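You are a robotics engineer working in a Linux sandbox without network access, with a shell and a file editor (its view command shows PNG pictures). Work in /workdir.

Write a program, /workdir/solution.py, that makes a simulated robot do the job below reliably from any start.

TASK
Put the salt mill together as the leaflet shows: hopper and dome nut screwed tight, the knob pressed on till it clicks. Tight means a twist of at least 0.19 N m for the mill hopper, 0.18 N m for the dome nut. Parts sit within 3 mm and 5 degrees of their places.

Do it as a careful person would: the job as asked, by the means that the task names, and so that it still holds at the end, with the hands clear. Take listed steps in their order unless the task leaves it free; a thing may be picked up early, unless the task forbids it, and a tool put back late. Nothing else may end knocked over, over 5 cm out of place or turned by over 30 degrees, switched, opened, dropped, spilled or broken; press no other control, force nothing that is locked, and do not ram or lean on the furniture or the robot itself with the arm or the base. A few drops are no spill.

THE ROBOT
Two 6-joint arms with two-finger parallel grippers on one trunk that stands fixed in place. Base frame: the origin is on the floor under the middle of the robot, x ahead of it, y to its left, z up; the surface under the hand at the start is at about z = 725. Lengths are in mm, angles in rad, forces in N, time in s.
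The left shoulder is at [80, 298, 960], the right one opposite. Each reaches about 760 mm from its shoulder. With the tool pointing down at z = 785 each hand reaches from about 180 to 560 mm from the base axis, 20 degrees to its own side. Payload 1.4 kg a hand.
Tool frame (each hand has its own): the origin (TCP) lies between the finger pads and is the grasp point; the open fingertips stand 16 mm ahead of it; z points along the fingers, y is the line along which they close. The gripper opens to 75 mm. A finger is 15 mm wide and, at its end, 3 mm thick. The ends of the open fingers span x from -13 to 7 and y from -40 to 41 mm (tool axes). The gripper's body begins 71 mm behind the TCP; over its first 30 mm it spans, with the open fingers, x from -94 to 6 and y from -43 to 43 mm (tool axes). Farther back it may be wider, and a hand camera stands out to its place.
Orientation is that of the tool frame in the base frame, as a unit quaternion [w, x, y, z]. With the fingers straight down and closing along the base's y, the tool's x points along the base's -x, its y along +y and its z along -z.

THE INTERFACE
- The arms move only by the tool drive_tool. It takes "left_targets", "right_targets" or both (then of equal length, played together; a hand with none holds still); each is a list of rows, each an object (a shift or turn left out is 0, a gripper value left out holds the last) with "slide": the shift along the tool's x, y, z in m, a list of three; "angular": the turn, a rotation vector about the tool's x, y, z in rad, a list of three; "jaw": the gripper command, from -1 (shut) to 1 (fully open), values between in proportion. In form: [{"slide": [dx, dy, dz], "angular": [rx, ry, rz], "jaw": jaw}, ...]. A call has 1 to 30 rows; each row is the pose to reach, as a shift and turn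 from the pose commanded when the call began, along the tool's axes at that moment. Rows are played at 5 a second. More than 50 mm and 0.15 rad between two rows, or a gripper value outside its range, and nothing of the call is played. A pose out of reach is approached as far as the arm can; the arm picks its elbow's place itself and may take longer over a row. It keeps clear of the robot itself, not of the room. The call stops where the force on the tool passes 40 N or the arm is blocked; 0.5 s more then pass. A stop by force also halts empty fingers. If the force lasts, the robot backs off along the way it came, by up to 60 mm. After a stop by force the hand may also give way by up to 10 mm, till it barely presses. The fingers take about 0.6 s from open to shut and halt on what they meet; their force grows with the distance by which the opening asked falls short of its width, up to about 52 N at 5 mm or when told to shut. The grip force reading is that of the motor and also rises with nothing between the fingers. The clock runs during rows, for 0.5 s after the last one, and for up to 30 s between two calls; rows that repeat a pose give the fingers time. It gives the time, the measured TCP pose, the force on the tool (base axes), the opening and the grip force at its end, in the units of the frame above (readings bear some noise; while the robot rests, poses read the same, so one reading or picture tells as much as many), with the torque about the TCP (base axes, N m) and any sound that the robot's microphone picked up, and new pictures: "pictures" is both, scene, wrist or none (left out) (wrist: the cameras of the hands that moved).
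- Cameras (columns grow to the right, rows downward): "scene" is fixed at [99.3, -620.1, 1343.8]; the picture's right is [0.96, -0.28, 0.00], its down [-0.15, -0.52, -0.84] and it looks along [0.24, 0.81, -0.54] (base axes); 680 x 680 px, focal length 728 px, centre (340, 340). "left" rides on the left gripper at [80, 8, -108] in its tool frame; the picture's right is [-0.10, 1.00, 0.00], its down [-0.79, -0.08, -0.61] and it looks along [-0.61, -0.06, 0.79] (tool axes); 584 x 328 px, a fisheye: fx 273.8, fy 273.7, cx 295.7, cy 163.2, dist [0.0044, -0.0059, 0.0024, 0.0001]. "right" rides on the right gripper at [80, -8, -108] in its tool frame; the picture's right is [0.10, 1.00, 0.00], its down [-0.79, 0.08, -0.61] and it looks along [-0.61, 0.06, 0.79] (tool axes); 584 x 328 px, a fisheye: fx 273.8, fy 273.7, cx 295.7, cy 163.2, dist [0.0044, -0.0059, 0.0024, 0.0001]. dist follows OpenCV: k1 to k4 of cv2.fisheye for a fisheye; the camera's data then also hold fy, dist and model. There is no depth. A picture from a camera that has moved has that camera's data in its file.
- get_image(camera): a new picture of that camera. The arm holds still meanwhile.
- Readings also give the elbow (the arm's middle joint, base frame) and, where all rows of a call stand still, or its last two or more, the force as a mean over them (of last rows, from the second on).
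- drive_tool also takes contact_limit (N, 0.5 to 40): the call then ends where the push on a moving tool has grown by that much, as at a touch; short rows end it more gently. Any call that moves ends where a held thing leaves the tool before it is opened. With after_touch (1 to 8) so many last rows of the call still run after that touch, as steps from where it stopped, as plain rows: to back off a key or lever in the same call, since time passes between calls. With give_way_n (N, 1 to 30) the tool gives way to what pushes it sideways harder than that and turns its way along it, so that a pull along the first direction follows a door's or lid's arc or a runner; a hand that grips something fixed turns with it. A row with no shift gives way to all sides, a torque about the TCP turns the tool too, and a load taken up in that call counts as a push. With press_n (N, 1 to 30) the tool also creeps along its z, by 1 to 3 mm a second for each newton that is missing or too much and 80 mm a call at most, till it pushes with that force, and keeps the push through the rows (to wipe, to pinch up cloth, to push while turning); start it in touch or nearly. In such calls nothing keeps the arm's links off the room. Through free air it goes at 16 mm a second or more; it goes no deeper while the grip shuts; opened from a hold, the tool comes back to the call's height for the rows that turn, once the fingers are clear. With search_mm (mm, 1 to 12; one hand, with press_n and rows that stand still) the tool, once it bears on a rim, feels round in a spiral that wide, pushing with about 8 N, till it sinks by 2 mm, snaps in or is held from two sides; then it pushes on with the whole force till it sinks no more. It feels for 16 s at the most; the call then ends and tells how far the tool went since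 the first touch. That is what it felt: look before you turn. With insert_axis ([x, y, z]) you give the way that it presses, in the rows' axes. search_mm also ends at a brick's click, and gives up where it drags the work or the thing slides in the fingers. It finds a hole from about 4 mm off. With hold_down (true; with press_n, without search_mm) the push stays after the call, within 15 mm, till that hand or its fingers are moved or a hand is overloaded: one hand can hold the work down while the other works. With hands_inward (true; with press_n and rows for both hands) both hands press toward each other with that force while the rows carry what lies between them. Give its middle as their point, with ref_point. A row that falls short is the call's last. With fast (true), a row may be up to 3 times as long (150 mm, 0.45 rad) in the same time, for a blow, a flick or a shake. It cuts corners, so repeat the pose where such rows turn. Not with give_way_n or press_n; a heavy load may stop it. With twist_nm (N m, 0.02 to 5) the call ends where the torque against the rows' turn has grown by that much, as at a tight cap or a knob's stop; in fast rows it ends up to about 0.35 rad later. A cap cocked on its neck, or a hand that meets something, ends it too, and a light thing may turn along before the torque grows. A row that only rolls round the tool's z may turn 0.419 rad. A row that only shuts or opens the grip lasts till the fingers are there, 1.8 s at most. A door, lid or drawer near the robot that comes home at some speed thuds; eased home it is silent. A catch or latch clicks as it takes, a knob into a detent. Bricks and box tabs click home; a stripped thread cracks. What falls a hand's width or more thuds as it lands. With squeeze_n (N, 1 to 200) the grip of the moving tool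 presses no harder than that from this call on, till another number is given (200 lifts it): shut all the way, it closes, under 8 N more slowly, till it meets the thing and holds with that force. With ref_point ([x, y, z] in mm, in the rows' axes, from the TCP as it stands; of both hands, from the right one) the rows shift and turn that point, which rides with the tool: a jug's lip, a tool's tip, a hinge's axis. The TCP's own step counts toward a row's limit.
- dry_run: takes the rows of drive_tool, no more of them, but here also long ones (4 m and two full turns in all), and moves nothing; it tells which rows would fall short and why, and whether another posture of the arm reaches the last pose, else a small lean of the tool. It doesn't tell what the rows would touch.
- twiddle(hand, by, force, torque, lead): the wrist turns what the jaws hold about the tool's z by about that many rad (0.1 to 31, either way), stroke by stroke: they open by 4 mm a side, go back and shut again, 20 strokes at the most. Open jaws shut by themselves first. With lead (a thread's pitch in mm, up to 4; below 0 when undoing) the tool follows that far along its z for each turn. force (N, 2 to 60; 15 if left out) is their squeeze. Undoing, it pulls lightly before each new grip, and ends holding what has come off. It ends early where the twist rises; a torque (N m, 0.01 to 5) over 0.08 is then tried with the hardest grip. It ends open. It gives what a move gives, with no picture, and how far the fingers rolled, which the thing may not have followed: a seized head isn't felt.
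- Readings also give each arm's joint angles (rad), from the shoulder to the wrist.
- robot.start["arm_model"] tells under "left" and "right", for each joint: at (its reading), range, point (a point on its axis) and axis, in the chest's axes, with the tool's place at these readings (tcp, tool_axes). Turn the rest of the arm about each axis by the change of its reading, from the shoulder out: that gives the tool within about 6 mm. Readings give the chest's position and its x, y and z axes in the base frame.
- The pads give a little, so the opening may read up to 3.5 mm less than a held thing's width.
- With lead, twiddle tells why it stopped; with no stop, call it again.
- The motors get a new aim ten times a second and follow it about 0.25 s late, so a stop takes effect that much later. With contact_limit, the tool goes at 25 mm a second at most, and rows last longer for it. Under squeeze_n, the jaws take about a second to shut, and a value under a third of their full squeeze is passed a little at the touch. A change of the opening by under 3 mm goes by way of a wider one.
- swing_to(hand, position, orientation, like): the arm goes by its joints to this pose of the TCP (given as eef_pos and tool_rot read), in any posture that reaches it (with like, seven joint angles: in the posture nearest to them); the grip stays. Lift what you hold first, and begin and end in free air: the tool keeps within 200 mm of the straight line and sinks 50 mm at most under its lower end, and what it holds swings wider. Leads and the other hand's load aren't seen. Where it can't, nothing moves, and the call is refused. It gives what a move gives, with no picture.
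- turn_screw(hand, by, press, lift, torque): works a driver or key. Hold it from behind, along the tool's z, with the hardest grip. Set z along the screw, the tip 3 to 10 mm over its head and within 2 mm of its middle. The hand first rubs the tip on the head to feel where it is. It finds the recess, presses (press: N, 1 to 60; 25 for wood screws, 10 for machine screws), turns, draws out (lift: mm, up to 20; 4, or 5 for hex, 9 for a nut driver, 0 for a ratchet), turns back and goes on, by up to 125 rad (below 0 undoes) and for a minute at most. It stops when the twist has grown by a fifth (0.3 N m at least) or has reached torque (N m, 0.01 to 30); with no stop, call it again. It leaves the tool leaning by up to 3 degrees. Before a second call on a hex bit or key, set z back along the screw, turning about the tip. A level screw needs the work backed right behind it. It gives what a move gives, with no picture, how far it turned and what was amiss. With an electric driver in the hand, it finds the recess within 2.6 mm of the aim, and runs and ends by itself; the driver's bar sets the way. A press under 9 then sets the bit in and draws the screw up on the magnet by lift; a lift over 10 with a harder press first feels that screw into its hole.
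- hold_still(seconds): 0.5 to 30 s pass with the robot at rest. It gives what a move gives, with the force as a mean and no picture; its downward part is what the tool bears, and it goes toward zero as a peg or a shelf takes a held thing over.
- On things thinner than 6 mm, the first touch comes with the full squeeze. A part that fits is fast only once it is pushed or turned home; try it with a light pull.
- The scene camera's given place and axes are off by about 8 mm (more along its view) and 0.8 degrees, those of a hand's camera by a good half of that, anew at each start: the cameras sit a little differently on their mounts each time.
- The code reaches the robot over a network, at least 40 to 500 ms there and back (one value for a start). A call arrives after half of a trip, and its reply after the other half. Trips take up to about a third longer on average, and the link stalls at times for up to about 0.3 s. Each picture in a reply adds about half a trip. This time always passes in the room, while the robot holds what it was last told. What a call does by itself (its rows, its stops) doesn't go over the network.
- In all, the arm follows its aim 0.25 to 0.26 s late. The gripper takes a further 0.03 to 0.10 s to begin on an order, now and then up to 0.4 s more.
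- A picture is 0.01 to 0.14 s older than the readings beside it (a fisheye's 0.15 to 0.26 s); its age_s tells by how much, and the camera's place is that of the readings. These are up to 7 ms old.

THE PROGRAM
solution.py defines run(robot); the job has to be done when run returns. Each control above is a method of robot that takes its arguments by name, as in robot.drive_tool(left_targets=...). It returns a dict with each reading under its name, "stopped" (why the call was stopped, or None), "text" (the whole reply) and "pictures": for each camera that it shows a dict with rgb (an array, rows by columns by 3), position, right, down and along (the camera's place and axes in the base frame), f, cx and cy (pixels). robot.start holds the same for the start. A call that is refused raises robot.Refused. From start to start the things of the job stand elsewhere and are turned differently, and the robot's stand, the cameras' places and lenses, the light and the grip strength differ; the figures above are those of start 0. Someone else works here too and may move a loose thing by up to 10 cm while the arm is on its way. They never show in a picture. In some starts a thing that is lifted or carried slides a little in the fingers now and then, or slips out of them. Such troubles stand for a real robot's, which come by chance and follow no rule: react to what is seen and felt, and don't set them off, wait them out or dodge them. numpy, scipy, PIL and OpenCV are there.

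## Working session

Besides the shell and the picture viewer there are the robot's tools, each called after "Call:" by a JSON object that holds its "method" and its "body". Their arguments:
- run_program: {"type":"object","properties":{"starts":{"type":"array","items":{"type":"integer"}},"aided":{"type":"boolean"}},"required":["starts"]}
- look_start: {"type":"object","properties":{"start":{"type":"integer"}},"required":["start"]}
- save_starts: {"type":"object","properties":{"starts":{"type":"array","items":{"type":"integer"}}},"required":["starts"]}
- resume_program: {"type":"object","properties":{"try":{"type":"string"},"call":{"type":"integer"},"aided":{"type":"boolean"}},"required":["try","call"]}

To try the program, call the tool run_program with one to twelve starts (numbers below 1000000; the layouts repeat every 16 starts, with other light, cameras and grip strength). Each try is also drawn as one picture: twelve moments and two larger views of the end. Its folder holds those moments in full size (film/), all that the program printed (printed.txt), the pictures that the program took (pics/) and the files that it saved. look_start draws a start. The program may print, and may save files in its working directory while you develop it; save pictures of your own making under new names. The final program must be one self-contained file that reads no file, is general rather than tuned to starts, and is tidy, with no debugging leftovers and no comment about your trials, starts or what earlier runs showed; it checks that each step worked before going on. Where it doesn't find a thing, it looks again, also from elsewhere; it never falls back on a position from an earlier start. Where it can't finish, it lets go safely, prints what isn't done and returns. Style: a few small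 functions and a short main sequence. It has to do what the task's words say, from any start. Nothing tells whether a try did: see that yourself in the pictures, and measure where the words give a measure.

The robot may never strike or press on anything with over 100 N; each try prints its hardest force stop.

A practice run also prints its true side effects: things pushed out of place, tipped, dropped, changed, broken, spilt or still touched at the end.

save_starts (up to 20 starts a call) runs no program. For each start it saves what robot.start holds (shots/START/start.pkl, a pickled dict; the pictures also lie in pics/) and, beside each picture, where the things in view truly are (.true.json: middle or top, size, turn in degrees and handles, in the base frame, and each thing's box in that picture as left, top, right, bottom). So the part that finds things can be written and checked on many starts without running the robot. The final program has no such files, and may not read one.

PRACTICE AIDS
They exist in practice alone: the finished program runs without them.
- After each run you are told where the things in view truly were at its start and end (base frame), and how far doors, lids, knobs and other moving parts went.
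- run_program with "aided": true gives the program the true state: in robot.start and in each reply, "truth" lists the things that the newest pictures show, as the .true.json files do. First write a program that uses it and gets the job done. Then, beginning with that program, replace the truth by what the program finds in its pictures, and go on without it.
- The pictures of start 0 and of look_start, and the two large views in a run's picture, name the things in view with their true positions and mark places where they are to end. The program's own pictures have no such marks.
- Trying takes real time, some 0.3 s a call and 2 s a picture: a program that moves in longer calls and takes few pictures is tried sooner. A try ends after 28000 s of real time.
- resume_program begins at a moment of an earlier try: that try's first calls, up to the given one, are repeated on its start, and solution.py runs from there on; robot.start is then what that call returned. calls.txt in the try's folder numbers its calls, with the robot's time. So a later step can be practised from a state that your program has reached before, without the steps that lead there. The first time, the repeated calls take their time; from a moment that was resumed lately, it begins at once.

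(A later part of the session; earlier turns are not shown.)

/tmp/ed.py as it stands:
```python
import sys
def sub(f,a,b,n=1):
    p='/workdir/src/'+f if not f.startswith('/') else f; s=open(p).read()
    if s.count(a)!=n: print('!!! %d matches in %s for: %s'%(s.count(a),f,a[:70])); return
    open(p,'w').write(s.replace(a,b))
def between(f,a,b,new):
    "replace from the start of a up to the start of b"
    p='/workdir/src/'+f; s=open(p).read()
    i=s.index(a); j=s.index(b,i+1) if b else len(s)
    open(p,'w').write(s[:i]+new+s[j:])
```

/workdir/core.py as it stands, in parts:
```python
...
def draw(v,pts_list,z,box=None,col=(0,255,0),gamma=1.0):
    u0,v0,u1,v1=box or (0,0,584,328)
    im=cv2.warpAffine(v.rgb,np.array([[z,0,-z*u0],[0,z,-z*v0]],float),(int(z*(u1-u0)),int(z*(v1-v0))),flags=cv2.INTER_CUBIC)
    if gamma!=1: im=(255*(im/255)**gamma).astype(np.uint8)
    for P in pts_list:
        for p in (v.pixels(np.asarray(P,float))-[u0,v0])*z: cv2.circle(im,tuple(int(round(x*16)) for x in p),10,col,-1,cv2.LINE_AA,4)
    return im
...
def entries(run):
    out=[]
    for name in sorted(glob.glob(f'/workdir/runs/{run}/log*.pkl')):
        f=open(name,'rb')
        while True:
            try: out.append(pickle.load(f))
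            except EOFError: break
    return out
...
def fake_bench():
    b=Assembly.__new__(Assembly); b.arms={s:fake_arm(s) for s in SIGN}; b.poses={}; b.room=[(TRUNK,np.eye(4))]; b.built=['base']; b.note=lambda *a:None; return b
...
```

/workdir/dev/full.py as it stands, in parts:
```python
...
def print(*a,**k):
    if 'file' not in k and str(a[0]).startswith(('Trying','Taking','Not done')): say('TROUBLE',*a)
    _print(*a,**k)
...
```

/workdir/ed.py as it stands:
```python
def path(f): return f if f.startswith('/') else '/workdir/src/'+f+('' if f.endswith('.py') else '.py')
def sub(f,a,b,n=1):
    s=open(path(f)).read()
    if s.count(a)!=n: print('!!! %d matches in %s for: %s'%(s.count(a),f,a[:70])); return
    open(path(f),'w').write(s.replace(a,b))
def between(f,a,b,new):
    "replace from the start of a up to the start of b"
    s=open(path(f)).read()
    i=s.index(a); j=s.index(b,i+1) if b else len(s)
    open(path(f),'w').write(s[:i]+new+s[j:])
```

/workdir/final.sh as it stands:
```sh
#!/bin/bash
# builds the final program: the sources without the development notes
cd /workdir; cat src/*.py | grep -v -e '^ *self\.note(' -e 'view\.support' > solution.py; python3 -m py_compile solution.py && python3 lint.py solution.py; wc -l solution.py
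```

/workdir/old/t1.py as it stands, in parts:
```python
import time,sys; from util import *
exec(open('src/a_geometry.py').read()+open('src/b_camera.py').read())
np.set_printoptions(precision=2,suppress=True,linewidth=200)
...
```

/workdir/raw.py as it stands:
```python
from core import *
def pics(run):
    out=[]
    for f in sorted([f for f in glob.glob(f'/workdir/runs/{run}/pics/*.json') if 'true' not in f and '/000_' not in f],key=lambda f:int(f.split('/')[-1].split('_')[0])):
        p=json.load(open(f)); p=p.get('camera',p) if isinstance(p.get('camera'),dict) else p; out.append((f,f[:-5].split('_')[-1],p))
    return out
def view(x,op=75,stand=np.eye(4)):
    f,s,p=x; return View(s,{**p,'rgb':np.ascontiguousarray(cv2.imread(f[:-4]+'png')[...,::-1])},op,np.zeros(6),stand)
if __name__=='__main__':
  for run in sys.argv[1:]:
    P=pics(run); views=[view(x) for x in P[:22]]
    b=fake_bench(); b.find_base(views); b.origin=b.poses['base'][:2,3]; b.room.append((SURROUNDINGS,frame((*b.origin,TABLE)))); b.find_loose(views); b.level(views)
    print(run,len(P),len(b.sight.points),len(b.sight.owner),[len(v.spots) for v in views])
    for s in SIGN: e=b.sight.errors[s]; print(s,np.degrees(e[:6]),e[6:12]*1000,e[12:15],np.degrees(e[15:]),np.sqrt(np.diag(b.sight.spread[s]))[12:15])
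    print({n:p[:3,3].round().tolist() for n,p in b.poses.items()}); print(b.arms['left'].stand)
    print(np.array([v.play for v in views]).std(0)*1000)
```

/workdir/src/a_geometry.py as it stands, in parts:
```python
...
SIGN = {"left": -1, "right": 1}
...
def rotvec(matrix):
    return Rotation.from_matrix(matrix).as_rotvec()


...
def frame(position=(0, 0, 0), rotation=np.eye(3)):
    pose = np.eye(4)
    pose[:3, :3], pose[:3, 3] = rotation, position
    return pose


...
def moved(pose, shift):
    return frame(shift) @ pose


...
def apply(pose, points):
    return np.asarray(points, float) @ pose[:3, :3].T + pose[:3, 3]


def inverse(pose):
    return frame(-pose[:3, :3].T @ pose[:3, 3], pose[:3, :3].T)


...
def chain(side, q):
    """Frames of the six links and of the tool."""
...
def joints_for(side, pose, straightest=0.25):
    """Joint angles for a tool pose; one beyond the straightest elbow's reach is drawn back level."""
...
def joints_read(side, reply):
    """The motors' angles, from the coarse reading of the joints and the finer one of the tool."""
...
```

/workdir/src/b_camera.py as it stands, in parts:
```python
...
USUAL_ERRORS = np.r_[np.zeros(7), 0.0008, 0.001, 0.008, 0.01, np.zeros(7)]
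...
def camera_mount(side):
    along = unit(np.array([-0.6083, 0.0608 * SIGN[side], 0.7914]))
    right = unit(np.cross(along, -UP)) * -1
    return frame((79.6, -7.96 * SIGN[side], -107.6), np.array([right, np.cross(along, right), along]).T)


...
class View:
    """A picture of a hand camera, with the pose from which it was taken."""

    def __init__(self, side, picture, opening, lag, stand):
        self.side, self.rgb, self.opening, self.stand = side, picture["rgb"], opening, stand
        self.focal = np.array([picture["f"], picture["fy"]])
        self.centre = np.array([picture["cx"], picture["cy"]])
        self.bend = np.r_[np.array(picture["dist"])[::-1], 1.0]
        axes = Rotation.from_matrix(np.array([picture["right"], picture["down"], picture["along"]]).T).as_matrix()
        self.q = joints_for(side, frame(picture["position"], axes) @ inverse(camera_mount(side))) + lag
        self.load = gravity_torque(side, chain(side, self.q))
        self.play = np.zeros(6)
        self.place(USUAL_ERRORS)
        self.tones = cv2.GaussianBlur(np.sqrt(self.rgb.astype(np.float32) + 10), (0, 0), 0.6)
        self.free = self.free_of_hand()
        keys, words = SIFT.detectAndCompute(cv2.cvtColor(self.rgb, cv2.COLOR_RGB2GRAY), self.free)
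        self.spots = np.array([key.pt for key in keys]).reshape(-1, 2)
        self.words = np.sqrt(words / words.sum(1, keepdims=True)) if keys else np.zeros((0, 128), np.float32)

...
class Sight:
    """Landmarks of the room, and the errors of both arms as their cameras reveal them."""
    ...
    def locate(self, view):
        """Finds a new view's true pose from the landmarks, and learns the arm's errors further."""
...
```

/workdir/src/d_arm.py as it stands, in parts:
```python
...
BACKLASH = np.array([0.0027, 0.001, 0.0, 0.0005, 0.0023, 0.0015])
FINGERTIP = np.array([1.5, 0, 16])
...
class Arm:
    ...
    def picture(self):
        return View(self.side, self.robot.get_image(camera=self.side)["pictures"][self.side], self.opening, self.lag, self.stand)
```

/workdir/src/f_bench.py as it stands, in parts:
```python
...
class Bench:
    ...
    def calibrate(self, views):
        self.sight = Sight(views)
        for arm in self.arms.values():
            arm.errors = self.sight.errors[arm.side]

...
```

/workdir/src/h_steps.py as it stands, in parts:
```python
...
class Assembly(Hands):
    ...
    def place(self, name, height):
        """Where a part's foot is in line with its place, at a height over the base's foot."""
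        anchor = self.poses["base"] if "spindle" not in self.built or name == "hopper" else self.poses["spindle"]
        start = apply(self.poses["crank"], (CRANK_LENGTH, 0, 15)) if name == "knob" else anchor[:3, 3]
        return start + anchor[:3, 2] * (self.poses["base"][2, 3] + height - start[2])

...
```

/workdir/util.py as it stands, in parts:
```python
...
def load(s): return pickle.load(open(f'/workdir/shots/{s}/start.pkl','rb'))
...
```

View /workdir/v/a.png

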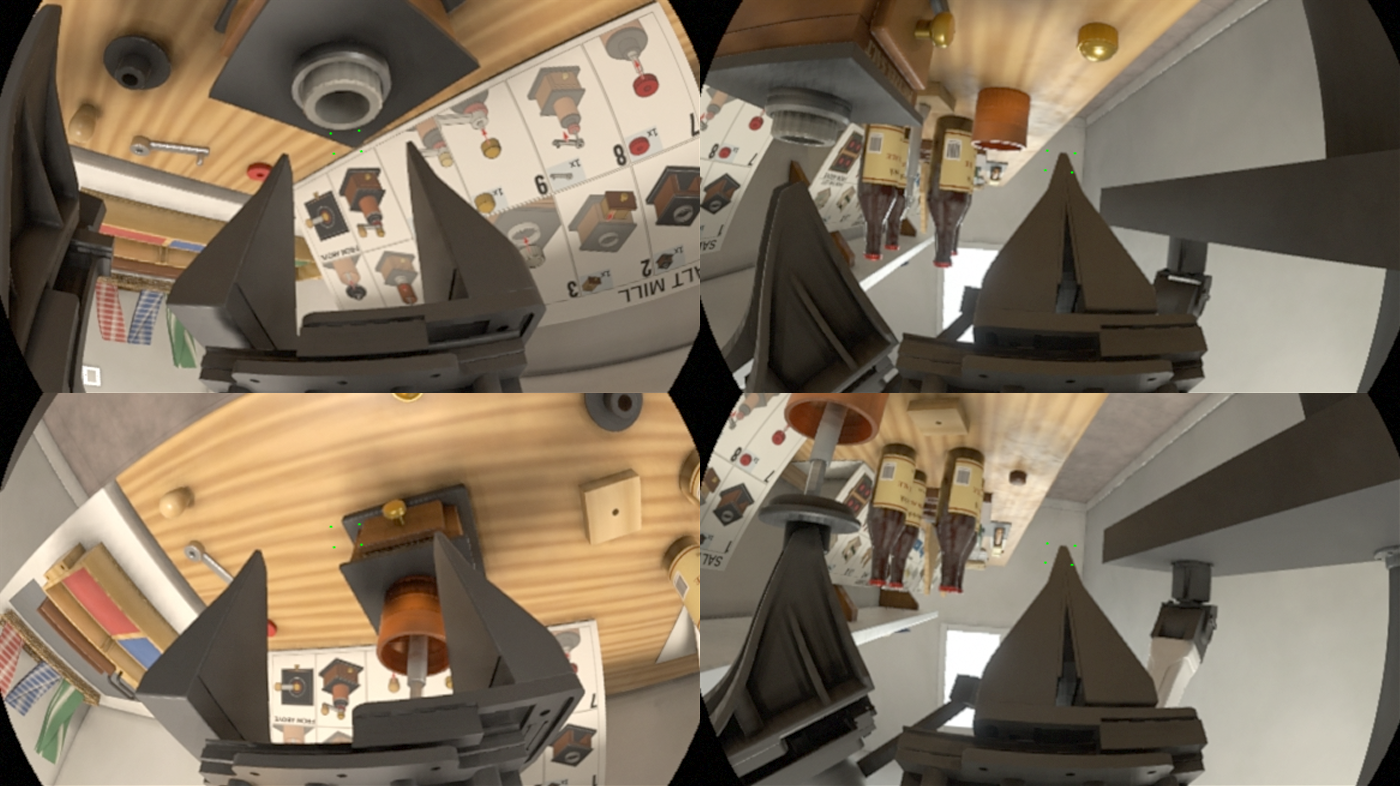

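Call:
{"method": "save_starts", "body": {"starts": [115,114]}}

```text
shots/115: start.pkl, pics/000_scene.true.json, pics/000_right.true.json, pics/000_left.true.json
shots/114: start.pkl, pics/000_scene.true.json, pics/000_right.true.json, pics/000_left.true.json
```

```bash
cd /workdir; cat > t.py <<'E'
from raw import *
for st in (115,114,0):
    S=pickle.load(open(f'shots/{st}/start.pkl','rb'))
    for s in SIGN:
        p=S['pictures'][s]; H=chain(s,joints_read(s,S))[6]; M=inverse(H)@frame(p['position'],np.array([p['right'],p['down'],p['along']]).T)
        print(st,s,M[:3,3],np.degrees(rotvec(M[:3,:3]@camera_mount(s)[:3,:3].T)),p['f'],p['fy'],p['cx'],p['cy'],p['dist'],(H[:3,3]-S[s+'_eef_pos']))
ims=[]
for run in ['030_start115','030_start114','025_start58','024_start53']:
    P=pics(run); views=[view(x) for x in P[:22]]
    b=fake_bench(); b.calibrate(views)
    for s in SIGN:
        v=[v for v in views if v.side==s][2]; print(run,s,b.sight.errors[s][12:15])
        ims.append(draw(v,[apply(v.hand,[(x,y,16) for x in(-3,7) for y in(-37.5,37.5)]+[(7,y,z) for y in(-37.5,37.5) for z in range(-50,16,5)]+[(7,y,-52) for y in range(-70,71,10)])],1.6,(80,90,520,328),gamma=0.7))
cv2.imwrite('v/a.png',np.vstack([np.hstack(ims[k:k+2]) for k in range(0,8,2)])[...,::-1])
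E
./py t.py
```

```text
115 left [  82.39    8.67 -104.54] [ 0.02 -0.08 -0.04] 273.8 273.7 295.7 163.2 [ 0.   -0.01  0.    0.  ] [ 0.06 -0.05 -0.05]
115 right [  79.43   -7.41 -108.15] [ 0.01 -0.08  0.17] 273.8 273.7 295.7 163.2 [ 0.   -0.01  0.    0.  ] [-0.1   0.12 -0.04]
114 left [  79.54    8.52 -107.1 ] [-0.05 -0.02 -0.25] 273.8 273.7 295.7 163.2 [ 0.   -0.01  0.    0.  ] [-0.15  0.02 -0.03]
114 right [  79.82   -7.51 -107.72] [-0.01 -0.07  0.04] 273.8 273.7 295.7 163.2 [ 0.   -0.01  0.    0.  ] [-0.02 -0.12 -0.08]
0 left [  79.26    7.1  -106.92] [-0.02  0.09 -0.14] 273.8 273.7 295.7 163.2 [ 0.   -0.01  0.    0.  ] [ 0.01 -0.01  0.09]
0 right [  79.45   -8.   -107.84] [-0.11  0.1   0.15] 273.8 273.7 295.7 163.2 [ 0.   -0.01  0.    0.  ] [-0.04 -0.1  -0.1 ]
030_start115 left [-12.33   1.44  -0.96]
030_start115 right [-3.09 -1.39  0.29]
030_start114 left [1.58 3.16 1.22]
030_start114 right [ 0.22 -0.91 -1.55]Traceback (most recent call last):
  File "/workdir/t.py", line 10, in <module>
    b=fake_bench(); b.calibrate(views)
                    ~~~~~~~~~~~^^^^^^^
  File "<string>", line 980, in calibrate
  File "<string>", line 316, in __init__
  File "<string>", line 293, in tracks_in
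    return _nx.concatenate(arrs, 0, dtype=dtype, casting=casting)
           ~~~~~~~~~~~~~~~^^^^^^^^^^^^^^^^^^^^^^^^^^^^^^^^^^^^^^^
ValueError: need at least one array to concatenate
```

View /workdir/v/a.png

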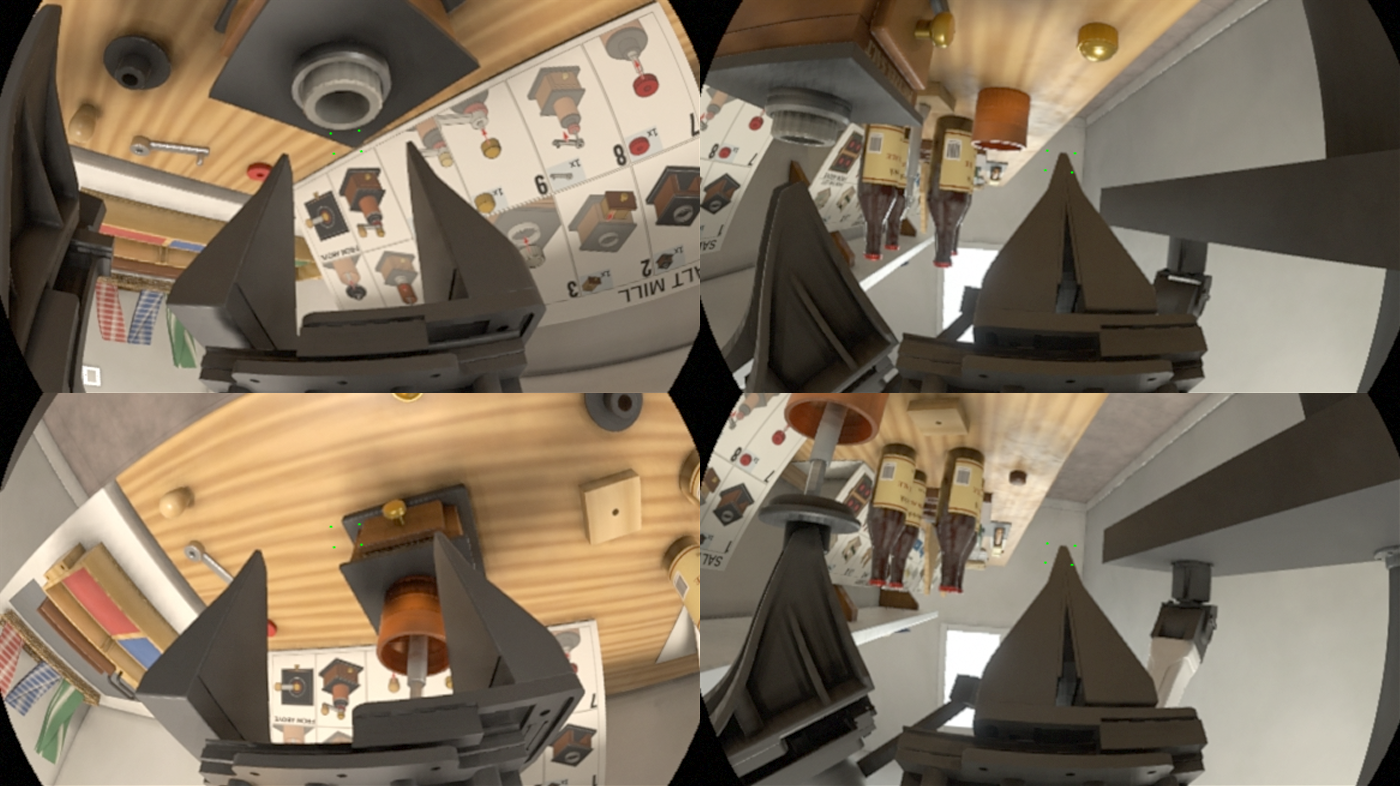

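```bash
cd /workdir; cat > t.py <<'E'
from raw import *
for run in ['028_start92','028_start93','028_start96','028_start99','027_start81','027_start85']:
    E=[e for e in entries(run) if e['kind']=='call']; P=pics(run); k=0; D={s:[] for s in SIGN}; last=None
    for e in E:
        if e['name']=='get_image':
            if k==0 and run.endswith('92'): print(e['reply'].keys(), P[0][2].keys())
            f,s,p=P[k]; k+=1; r=e['reply'] if 'left_eef_pos' in e['reply'] else last
            H=chain(s,joints_read(s,r))[6]; M=inverse(H)@frame(p['position'],Rotation.from_matrix(np.array([p['right'],p['down'],p['along']]).T).as_matrix())
            D[s].append(np.r_[M[:3,3]-camera_mount(s)[:3,3],np.degrees(rotvec(M[:3,:3]@camera_mount(s)[:3,:3].T))])
        elif 'left_eef_pos' in e['reply']: last=e['reply']
    for s in SIGN: X=np.array(D[s]); print(run,s,len(X),np.median(X,0),X.std(0))
for st in sorted(glob.glob('shots/*/start.pkl')):
    S=pickle.load(open(st,'rb')); o=[]
    for s in SIGN:
        p=S['pictures'][s]; H=chain(s,joints_read(s,S))[6]; M=inverse(H)@frame(p['position'],np.array([p['right'],p['down'],p['along']]).T); o.append(M[:3,3]-camera_mount(s)[:3,3])
    print(st.split('/')[1],*np.round(o,1),end='; ')
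E
./py t.py
```

```text
dict_keys(['stopped', 'text', 'taken', 'truth']) dict_keys(['position', 'right', 'down', 'along', 'f', 'cx', 'cy', 'fy', 'dist', 'model', 'age_s'])
028_start92 left 76 [ 0.99 -0.81  0.51  0.06 -0.02 -0.12] [0.37 0.3  0.32 0.04 0.05 0.04]
028_start92 right 66 [ 0.48  0.05 -0.53 -0.01 -0.    0.15] [0.23 0.25 0.22 0.05 0.06 0.04]
028_start93 left 79 [ 0.62  0.56  0.45  0.02  0.01 -0.13] [0.38 0.26 0.3  0.05 0.05 0.04]
028_start93 right 75 [-0.08  0.36 -0.19 -0.06 -0.02  0.12] [0.22 0.28 0.22 0.04 0.07 0.04]
028_start96 left 77 [ 0.78 -0.87  0.66  0.01 -0.04 -0.07] [0.34 0.27 0.24 0.04 0.05 0.05]
028_start96 right 73 [ 0.51  0.06 -0.55 -0.01 -0.07  0.16] [0.18 0.29 0.14 0.04 0.04 0.05]
028_start99 left 83 [ 0.27 -0.68  0.53 -0.03 -0.02 -0.19] [0.25 0.25 0.21 0.03 0.03 0.03]
028_start99 right 72 [ 0.27 -0.04 -0.47 -0.07 -0.03  0.08] [0.16 0.2  0.18 0.03 0.05 0.04]
027_start81 left 81 [-0.02 -0.25  0.68  0.04  0.01 -0.13] [0.31 0.41 0.23 0.04 0.05 0.04]
027_start81 right 78 [ 0.01 -0.17 -0.28 -0.04  0.01  0.14] [0.2  0.2  0.17 0.04 0.04 0.03]
027_start85 left 68 [-0.   -0.38  0.86  0.01 -0.03 -0.14] [0.4  0.54 0.25 0.03 0.05 0.04]
027_start85 right 64 [ 0.02 -0.24 -0.28 -0.03 -0.06  0.11] [0.25 0.21 0.21 0.04 0.05 0.05]
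0 [-0.3 -0.9  0.7] [-0.2 -0.  -0.2]; 1 [-0.6 -0.2  0.7] [-0.2  0.2 -0.3]; 10 [-0.5 -1.   0.9] [-0.2 -0.1 -0.3]; 11 [0.4 0.5 0.4] [ 0.1  0.4 -0.2]; 114 [-0.1  0.6  0.5] [ 0.2  0.4 -0.1]; 115 [2.8 0.7 3.1] [-0.2  0.6 -0.6]; 12 [ 1.  -0.6  0.8] [ 0.6 -0.3 -0.5]; 13 [-0.8  0.1  0.7] [-0.3  0.4 -0.1]; 14 [ 0.8 -1.   1.1] [ 0.3 -0.5 -0.3]; 15 [-0.6  0.4  1. ] [-0.   0.4 -0.5]; 2 [-0.5 -0.7  0.9] [-0.2  0.  -0.5]; 3 [-0.1  0.1  0.8] [ 0.2  0.4 -0.3]; 4 [-0.2 -0.2  0.2] [ 0.3  0.1 -0.5]; 5 [-0.1 -0.3  0.6] [-0.2  0.1 -0.3]; 6 [-0.5  0.1  0.3] [-0.2  0.2 -0.1]; 7 [0.4 0.8 0.7] [ 0.2  0.3 -0.4]; 8 [-0.9 -0.5  1.2] [-0.   0.2 -0.4]; 9 [0.4 0.7 0.9] [-2.3  0.7  3. ]; 
```

```bash
cd /workdir; ls -d runs/*_start9 runs/*_start25 ; for r in 020 022 024 025 026 027; do ls -d runs/${r}_*/pics 2>/dev/null | wc -l; done; cat > t.py <<'E'
from raw import *
for d in sorted(glob.glob('runs/0[012]*_*')):
  run=d[5:]
  try:
    P=pics(run)
    if not P: continue
    E=[e for e in entries(run) if e['kind']=='call']; k=0; D={s:[] for s in SIGN}; last=None
    for e in E:
        if e['name']=='get_image':
            f,s,p=P[k]; k+=1; r=last
            H=chain(s,joints_read(s,r))[6]; M=inverse(H)@frame(p['position'],Rotation.from_matrix(np.array([p['right'],p['down'],p['along']]).T).as_matrix())
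            D[s].append(M[:3,3]-camera_mount(s)[:3,3])
        elif 'left_eef_pos' in e['reply']: last=e['reply']
    print(run,*[np.median(D[s],0).round(1) for s in SIGN],'%.1f'%max(np.abs(D[s]).max() for s in SIGN))
  except Exception as x: pass
S=pickle.load(open('shots/115/start.pkl','rb')); print({k:v for k,v in S.items() if k.startswith('left')}); print(S['arm_model']['left']); S=pickle.load(open('shots/114/start.pkl','rb')); print(S['arm_model']['left'])
print([e['reply'] for e in E if e['name']=='get_image'][0]['text'])
E
./py t.py 2>&1 | grep -v nan | cut -c1-900
```

```text
runs/009_start9
runs/021_start25
0
0
0
0
0
12
027_start80 [0.3 0.8 0.8] [-0.1  0.4 -0.2] 1.4
027_start81 [-0.  -0.2  0.7] [ 0.  -0.2 -0.3] 1.3
027_start82 [ 0.2 -0.7  0.8] [ 0.2 -0.3 -0.4] 1.3
027_start83 [0.6 0.5 0.5] [-0.1  0.1 -0.1] 1.5
027_start84 [0.  0.5 0.9] [-0.1 -0.2 -0.1] 2.1
027_start85 [-0.  -0.4  0.9] [ 0.  -0.2 -0.3] 1.5
027_start86 [0.3 0.7 0.8] [-0.2  0.2 -0.1] 1.2
027_start87 [-0.  -0.3  0.6] [ 0.1 -0.2 -0.3] 1.1
027_start88 [-0.   0.   0.9] [-0.1 -0.3 -0.3] 1.8
027_start89 [ 1.4 -0.2  0.3] [ 0.4  0.5 -0.5] 1.8
027_start90 [0.8 0.5 0.3] [ 0.   0.5 -0.2] 1.4
027_start91 [ 1.  -0.6  0.3] [ 0.4  0.3 -0.4] 1.6
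028_start100 [ 0.1 -0.5  0.6] [ 0.1 -0.1 -0.3] 1.5
028_start101 [ 0.  -0.7  0.9] [ 0.1 -0.3 -0.4] 3.3
028_start102 [0.2 0.3 0.8] [-0.2  0.  -0.1] 1.2
028_start103 [1.1 0.6 0.5] [-0.   0.5 -0.2] 1.6
028_start92 [ 1.  -0.8  0.5] [ 0.5  0.1 -0.5] 1.8
028_start93 [0.6 0.6 0.4] [-0.1  0.4 -0.2] 1.5
028_start94 [ 0.1 -0.6  0.7] [ 0.  -0.2 -0.3] 1.2
028_start95 [ 1.  -0.6  0.4] [ 0.5  0.3 -0.5] 1.6
028_start96 [ 0.8 -0.9  0.7] [ 0.5  0.1 -0.6] 1.8
028_start97 [ 1.1 -0.4  0.3] [ 0.4  0.3 -0.4] 1.5
028_start98 [ 1.4 -0.3  0.3] [ 0.5  0.4 -0.5] 1.8
028_start99 [ 0.3 -0.7  0.5] [ 0.3 -0.  -0.5] 1.0
029_start94 [ 0.4 -0.5  0.7] [ 0.2 -0.2 -0.4] 1.3
{'left_eef_pos': [338.7, 203.0, 968.0], 'left_tool_rot': [-0.001, 0.003, 1.0, -0.002], 'left_force': [0.7, 0.1, 0.6], 'left_torque': [0.02, -0.01, -0.01], 'left_grip_width': 75.3, 'left_grasp_force': 0.0, 'left_joint angles': [0.291, 0.25, 0.0, 1.592, 1.3, 1.567, 0.284], 'left_elbow': [140.8, 276.6, 1215.6]}
{'at': [0.29164, 0.24888, 0.0, 1.59226, 1.30114, 1.56731, 0.28484], 'range': [[-2.58309, 3.01942], [-1.53589, 2.05949], [0.0, 0.0], [0.03491, 3.05433], [-1.53589, 1.53589], [0.03491, 3.10669], [-2.05949, 2.05949]], 'point': [[60.0, 300.0, -40.9], [79.1, 294.2, 0.0], [79.1, 294.2, 0.0], [141.4, 275.5, 255.9], [382.9, 203.0, 248.2], [420.7, 191.7, 174.2], [382.8, 203.0, 138.9]], 'axis': [[0.0, 0.0, -1.0], [0.2875, 0.9578, 0.0], [0.0, 0.0, 0.0], [0.2875, 0.9578, 0.0], [0.2875, 0.9578, 0.0], [0.9578, -0.2875, -0.0007], [0.0017, 0.0031, 1.0]], 'slides': [False, False, False, False, False, False, False], 'tcp': [338.6, 202.9, 8.0], 'tool_axes': [[-1.0, 0.0068, 0.0017], [0.0068, 1.0, -0.0031], [-0.0017, -0.0031, -1.0]]}
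{'at': [0.4969, 0.21729, 0.0, 1.41878, 1.50255, 1.56259, 0.49236], 'range': [[-2.58309, 3.01942], [-1.53589, 2.05949], [0.0, 0.0], [0.03491, 3.05433], [-1.53589, 1.53589], [0.03491, 3.10669], [-2.05949, 2.05949]], 'point': [[60.0, 300.0, -40.9], [77.6, 290.4, 0.0], [77.6, 290.4, 0.0], [127.6, 263.3, 257.8], [345.9, 144.9, 301.7], [380.9, 126.0, 227.8], [346.1, 144.5, 192.4]], 'axis': [[0.0, 0.0, -1.0], [0.4767, 0.879, 0.0], [0.0, 0.0, 0.0], [0.4767, 0.879, 0.0], [0.4767, 0.879, 0.0], [0.879, -0.4767, 0.003], [0.0012, 0.0087, 1.0]], 'slides': [False, False, False, False, False, False, False], 'tcp': [301.9, 143.6, 61.5], 'tool_axes': [[-1.0, 0.0046, 0.0012], [0.0046, 1.0, -0.0087], [-0.0012, -0.0087, -1.0]]}
taken
```

```bash
cd /workdir; cat > t.py <<'E'
from raw import *
for run in sys.argv[1:]:
    P=pics(run); E=[e for e in entries(run) if e['kind']=='call']; q={s:np.zeros(6) for s in SIGN}; lag=dict(q); S=[]; op={}
    for e in E:
        if e['name']=='get_image': s=e['kw']['camera']; S.append((q[s],lag[s],op[s]))
        elif 'left_eef_pos' in e['reply']:
            for s in SIGN: n=joints_read(s,e['reply']); lag[s]=np.clip(lag[s]-(n-q[s]),-BACKLASH,BACKLASH); q[s]=n; op[s]=e['reply'][s+'_grip_width']
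    V=[view(x,o) for x,(_,_,o) in zip(P[:70],S)]; Q=[v.q for v in V]
    for mode in (0,1):
        for v,a,(r,l,o) in zip(V,Q,S): v.q=(r if mode else a)+l; v.play=np.zeros(6); v.place(USUAL_ERRORS)
        g=Sight(V[:22]); e0=dict(g.errors); tips=[]
        for v in V[22:]:
            g.locate(v); a=apply(v.hand,FINGERTIP); p=v.play; v.play=np.zeros(6); v.place(g.errors[v.side]); v.play=p
            if v.support>60: tips.append(a-apply(v.hand,FINGERTIP))
        print(run,'readings' if mode else 'picture ',np.array([v.play for v in V[:22]]).std(0)*1000,np.sqrt((np.array(tips)**2).mean(0)),e0['left'][12:15],e0['right'][12:15],flush=True)
E
(./py t.py 028_start92 028_start96 028_start98 028_start101 > s0.txt &); ./py t.py 027_start89 027_start81 027_start84 028_start103; sleep 3; cat s0.txt
```

```text
027_start89 picture  [0.91 1.16 0.75 1.26 1.77 1.07] [0.56 0.64 0.72] [-0.78  0.64 -6.81] [-2.76  0.04  3.3 ]
027_start89 readings [0.77 1.14 0.71 1.16 1.59 0.9 ] [0.51 0.62 0.65] [-0.67  0.53 -7.36] [-3.03 -0.24  2.38]
027_start81 picture  [1.13 0.8  0.52 0.83 1.94 1.56] [0.38 0.57 0.45] [-0.31  7.2   1.42] [ 0.59 -0.21 -0.09]
027_start81 readings [1.02 0.83 0.5  0.89 2.14 1.45] [0.35 0.51 0.4 ] [0.07 7.14 0.98] [ 0.84 -0.45 -0.22]
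027_start84 picture  [1.53 1.07 0.98 1.41 2.13 1.21] [0.57 1.12 0.48] [ 4.73  2.5  -0.65] [0.84 0.47 2.51]
027_start84 readings [1.49 1.01 0.9  1.33 2.23 1.36] [0.57 1.13 0.47] [ 4.78  2.49 -1.07] [0.83 0.23 1.88]
028_start103 picture  [0.77 0.91 0.63 1.1  1.72 0.87] [0.52 0.58 0.35] [-3.71  6.12  0.99] [ 2.46  2.15 -9.25]
028_start103 readings [0.85 0.97 0.71 0.98 2.02 1.13] [0.65 0.61 0.37] [-3.43  6.24 -0.03] [ 2.45  2.09 -9.97]
028_start92 picture  [0.93 0.98 0.78 1.19 1.7  1.27] [0.59 0.7  0.35] [-3.47 -0.04  1.66] [-4.58  0.19  3.52]
028_start92 readings [0.84 0.82 0.67 1.07 1.87 1.29] [0.57 0.68 0.36] [-3.15  0.04  1.39] [-4.56 -0.03  3.05]
028_start96 picture  [0.75 1.04 0.56 1.04 1.46 1.01] [0.42 0.48 0.37] [ 0.86  1.18 -5.95] [-7.54  3.48  8.35]
028_start96 readings [0.86 0.8  0.59 1.02 1.31 1.34] [0.4  0.46 0.35] [ 0.9   1.28 -6.45] [-7.61  3.4   7.62]
028_start98 picture  [1.36 0.9  1.12 1.56 2.11 1.24] [0.55 0.72 0.55] [ 6.7  -1.29 -3.75] [ 3.63 -3.56 -2.59]
028_start98 readings [1.29 0.91 1.17 1.44 1.96 0.99] [0.67 0.73 0.69] [ 7.33 -1.04 -3.75] [ 4.06 -3.72 -3.14]
028_start101 picture  [0.62 1.08 0.75 1.12 2.04 1.18] [0.66 0.67 0.37] [-4.39  5.37  2.29] [-0.06  3.16 -3.87]
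028_start101 readings [0.67 1.03 0.67 1.11 1.99 1.49] [0.68 0.71 0.41] [-4.18  5.45  1.97] [ 0.07  3.14 -4.7 ]
```

```bash
cd /workdir; cat > e1.py <<'E'
from ed import *
sub('b_camera','def __init__(self, side, picture, opening, lag, stand):\n        self.side, self.rgb, self.opening, self.stand = side, picture["rgb"], opening, stand',
 'def __init__(self, side, picture, q, opening, stand):\n        self.side, self.rgb, self.q, self.opening, self.stand = side, picture["rgb"], q, opening, stand')
between('b_camera','        axes = Rotation.from_matrix(np.array([picture["right"]','        self.load = ','')
sub('d_arm','''        return View(self.side, self.robot.get_image(camera=self.side)["pictures"][self.side], self.opening, self.lag, self.stand)''',
'''        picture = self.robot.get_image(camera=self.side)["pictures"][self.side]
        return View(self.side, picture, self.q + self.lag, self.opening, self.stand)''')
sub('/workdir/raw.py','''def view(x,op=75,stand=np.eye(4)):
    f,s,p=x; return View(s,{**p,'rgb':np.ascontiguousarray(cv2.imread(f[:-4]+'png')[...,::-1])},op,np.zeros(6),stand)''',
'''def view(x,op=75,stand=np.eye(4)):
    f,s,p=x; off=(2.8,0.7,3.1) if s=='left' and 'start115' in f else (0,0,0)
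    q=joints_for(s,frame(p['position'],Rotation.from_matrix(np.array([p['right'],p['down'],p['along']]).T).as_matrix())@inverse(moved(camera_mount(s),off)))
    return View(s,{**p,'rgb':np.ascontiguousarray(cv2.imread(f[:-4]+'png')[...,::-1])},q,op,stand)''')
E
./py e1.py; grep -n 'View(' dev/*.py src/*.py; cat > t.py <<'E'
from raw import *
ims=[]
for run in ['030_start115','030_start114','028_start96']:
    P=pics(run); views=[view(x) for x in P[:22]]
    b=fake_bench(); b.calibrate(views)
    for s in SIGN:
        v=[v for v in views if v.side==s][2]; e=b.sight.errors[s]; print(run,s,e[12:15],np.degrees(e[15:]),np.degrees(e[:6]))
        ims.append(draw(v,[apply(v.hand,[(x,y,16) for x in(-3,7) for y in(-37.5,37.5)]+[(7,y,z) for y in(-37.5,37.5) for z in range(-50,16,5)]+[(7,y,-52) for y in range(-70,71,10)])],1.6,(80,90,520,328),gamma=0.7))
cv2.imwrite('v/a.png',np.vstack([np.hstack(ims[k:k+2]) for k in range(0,6,2)])[...,::-1])
E
./py t.py
```

```text
src/d_arm.py:179:        return View(self.side, picture, self.q + self.lag, self.opening, self.stand)
030_start115 left [-9.57  2.1   2.1 ] [-0.5   0.46 -0.03] [ 1.34 -0.    0.18 -1.28  0.09 -0.17]
030_start115 right [-3.11 -1.38  0.28] [ 0.05  0.15 -0.  ] [-0.52  0.17 -0.01  1.66  2.1  -2.56]
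030_start114 left [1.58 3.16 1.22] [-0.12 -0.25 -0.05] [-2.15  0.12  0.3   1.9  -2.47 -0.44]
030_start114 right [ 0.22 -0.91 -1.55] [ 0.31 -0.34  0.03] [ 0.74 -0.05  0.05 -1.13 -0.58  1.36]
028_start96 left [ 1.11  1.2  -5.07] [-0.25  0.01  0.01] [ 0.22 -0.03 -0.14  2.51  0.38 -3.28]
028_start96 right [-7.18  3.58  9.31] [ 0.33  0.12 -0.  ] [ 1.04 -0.27 -0.15  2.09  2.88  5.16]
```

View /workdir/v/a.png

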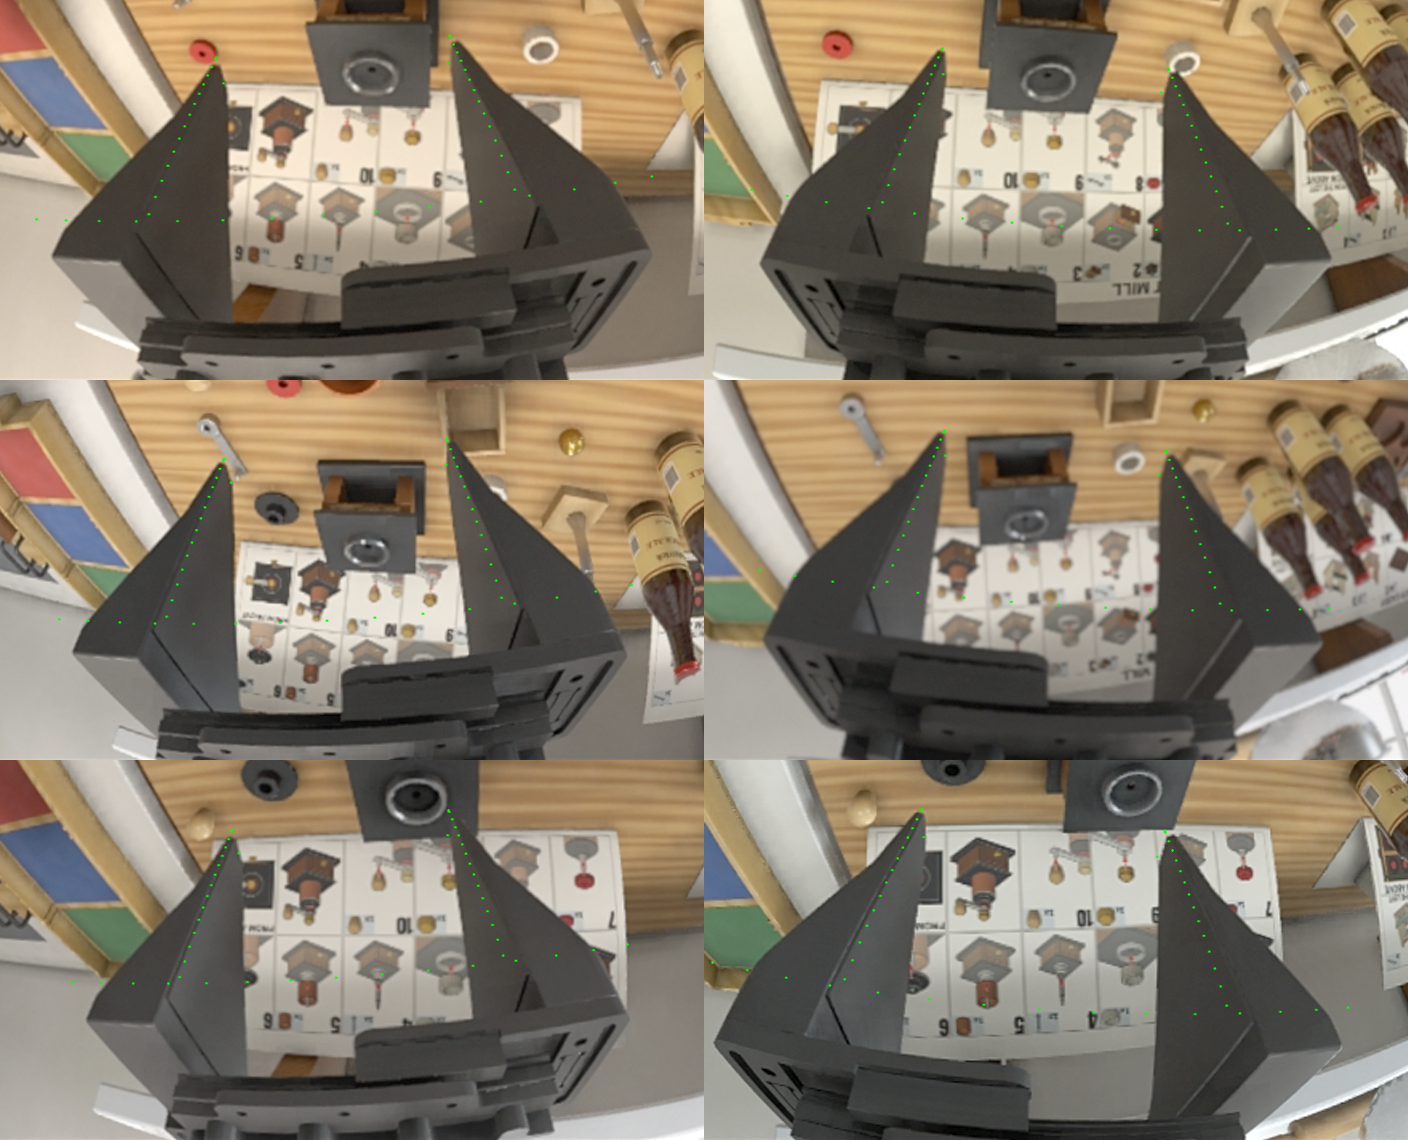

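```bash
cd /workdir; ./final.sh; ./py plan_test.py "[3]"; grep -n '#' solution.py | cut -c1-170
```

```text
undefined []
unused []
unused attrs set()
edges unused locals {'eye'}
screw long 30
long lines []
False False
1890 solution.py
3  draw:l4 base:l0 burr:l0 spin:l0 hopp:l0 arc140 lid:l0 coll:r1 cran:r1 dome:l0 arc140 knob:r0 | 228 calls 585s cpu 16
17:# ---------------------------------------------------------------- geometry
91:# ---------------------------------------------------------------- the arm's kinematics
169:# ---------------------------------------------------------------- hand cameras and calibration by sight
171:# An arm's errors: joint offsets (rad), sag (rad per N m), camera shift (mm) and camera turn (rad).
392:# ---------------------------------------------------------------- shapes
499:# Each part has its origin in the middle of its foot; the base's bay and the drawer's front face -x.
529:# ---------------------------------------------------------------- fitting shapes to pictures
608:# ---------------------------------------------------------------- moving a soft arm
787:# ---------------------------------------------------------------- finding things on the table
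845:# ---------------------------------------------------------------- the bench: where things are, and ways between them
847:# What stands around the work, from the foot of the mill's base: leaflet, shelf, bottles, end cap and the neighbouring tables.
862:# Balls (x, y, z, radius) that fill a finger and the rest of the hand, in the tool's frame.
871:# Guesses for a part in the hand: how far it has slid, and the uncertainty of its shifts and turns.
1106:# ---------------------------------------------------------------- picking up and putting down
1111:# How far down the fingertips reach on each part, its width there, the opening to come with, the hand's way up and its headings.
1124:# Other grips, which serve only to turn a part or to get it out of a tight place.
1311:# ---------------------------------------------------------------- putting the mill together
1313:# For each stacked part, heights of its foot over the base's: where it can catch on the way down, and where it sits.
1329:# Places for the camera that looks on: its distance, bearing and slope to the work, and its hand's heading and pitch.
1332:# For each screwed part: the height at which the fingers turn it and their light squeeze, the degrees of a row when it runs free
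1333:# and of a step when it is tightened, its turns, the share of the torque at which it bears, the degrees that make it tight
1334:# when it turns with nearly the full torque, and its final seat.
1414:    # The drawer and the base
1535:    # Stacking parts on the axis
1665:    # Screwing
1762:    # The knob
1811:    # Trouble
1836:# ---------------------------------------------------------------- the job
```

```bash
cd /workdir; cat > t.py <<'E'
from raw import *
for d in sorted(glob.glob('runs/02[78]*_*')):
    run=d[5:]; P=pics(run)
    E=[e for e in entries(run) if e['kind']=='call']; k=0; D={s:[] for s in SIGN}; last=None
    for e in E:
        if e['name']=='get_image':
            f,s,p=P[k]; k+=1; r=last
            H=chain(s,joints_read(s,r))[6]; M=inverse(H)@frame(p['position'],Rotation.from_matrix(np.array([p['right'],p['down'],p['along']]).T).as_matrix())
            D[s].append(np.r_[M[:3,3]-camera_mount(s)[:3,3],e['n']])
        elif 'left_eef_pos' in e['reply']: last=e['reply']
    for s in SIGN:
        X=np.array(D[s]); m=np.median(X[:,:3],0)
        for x in X:
            if np.linalg.norm(x[:3]-m)>1.5: print(run,s,x)
E
./py t.py
```

```text
027_start84 left [  0.77  -1.14   0.71 280.  ]
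027_start84 left [  0.66  -1.13   1.01 286.  ]
027_start84 right [ -2.1   -1.02   0.47 214.  ]
027_start88 right [ -1.77  -0.    -0.29 137.  ]
028_start100 right [  1.23  -1.2    0.9  125.  ]
028_start100 right [  0.79  -0.12   1.51 473.  ]
028_start101 right [ -3.25   0.23  -1.3  330.  ]
028_start103 left [ -0.12  -0.06   1.26 257.  ]
028_start97 right [ -0.64   0.92   0.65 269.  ]
```

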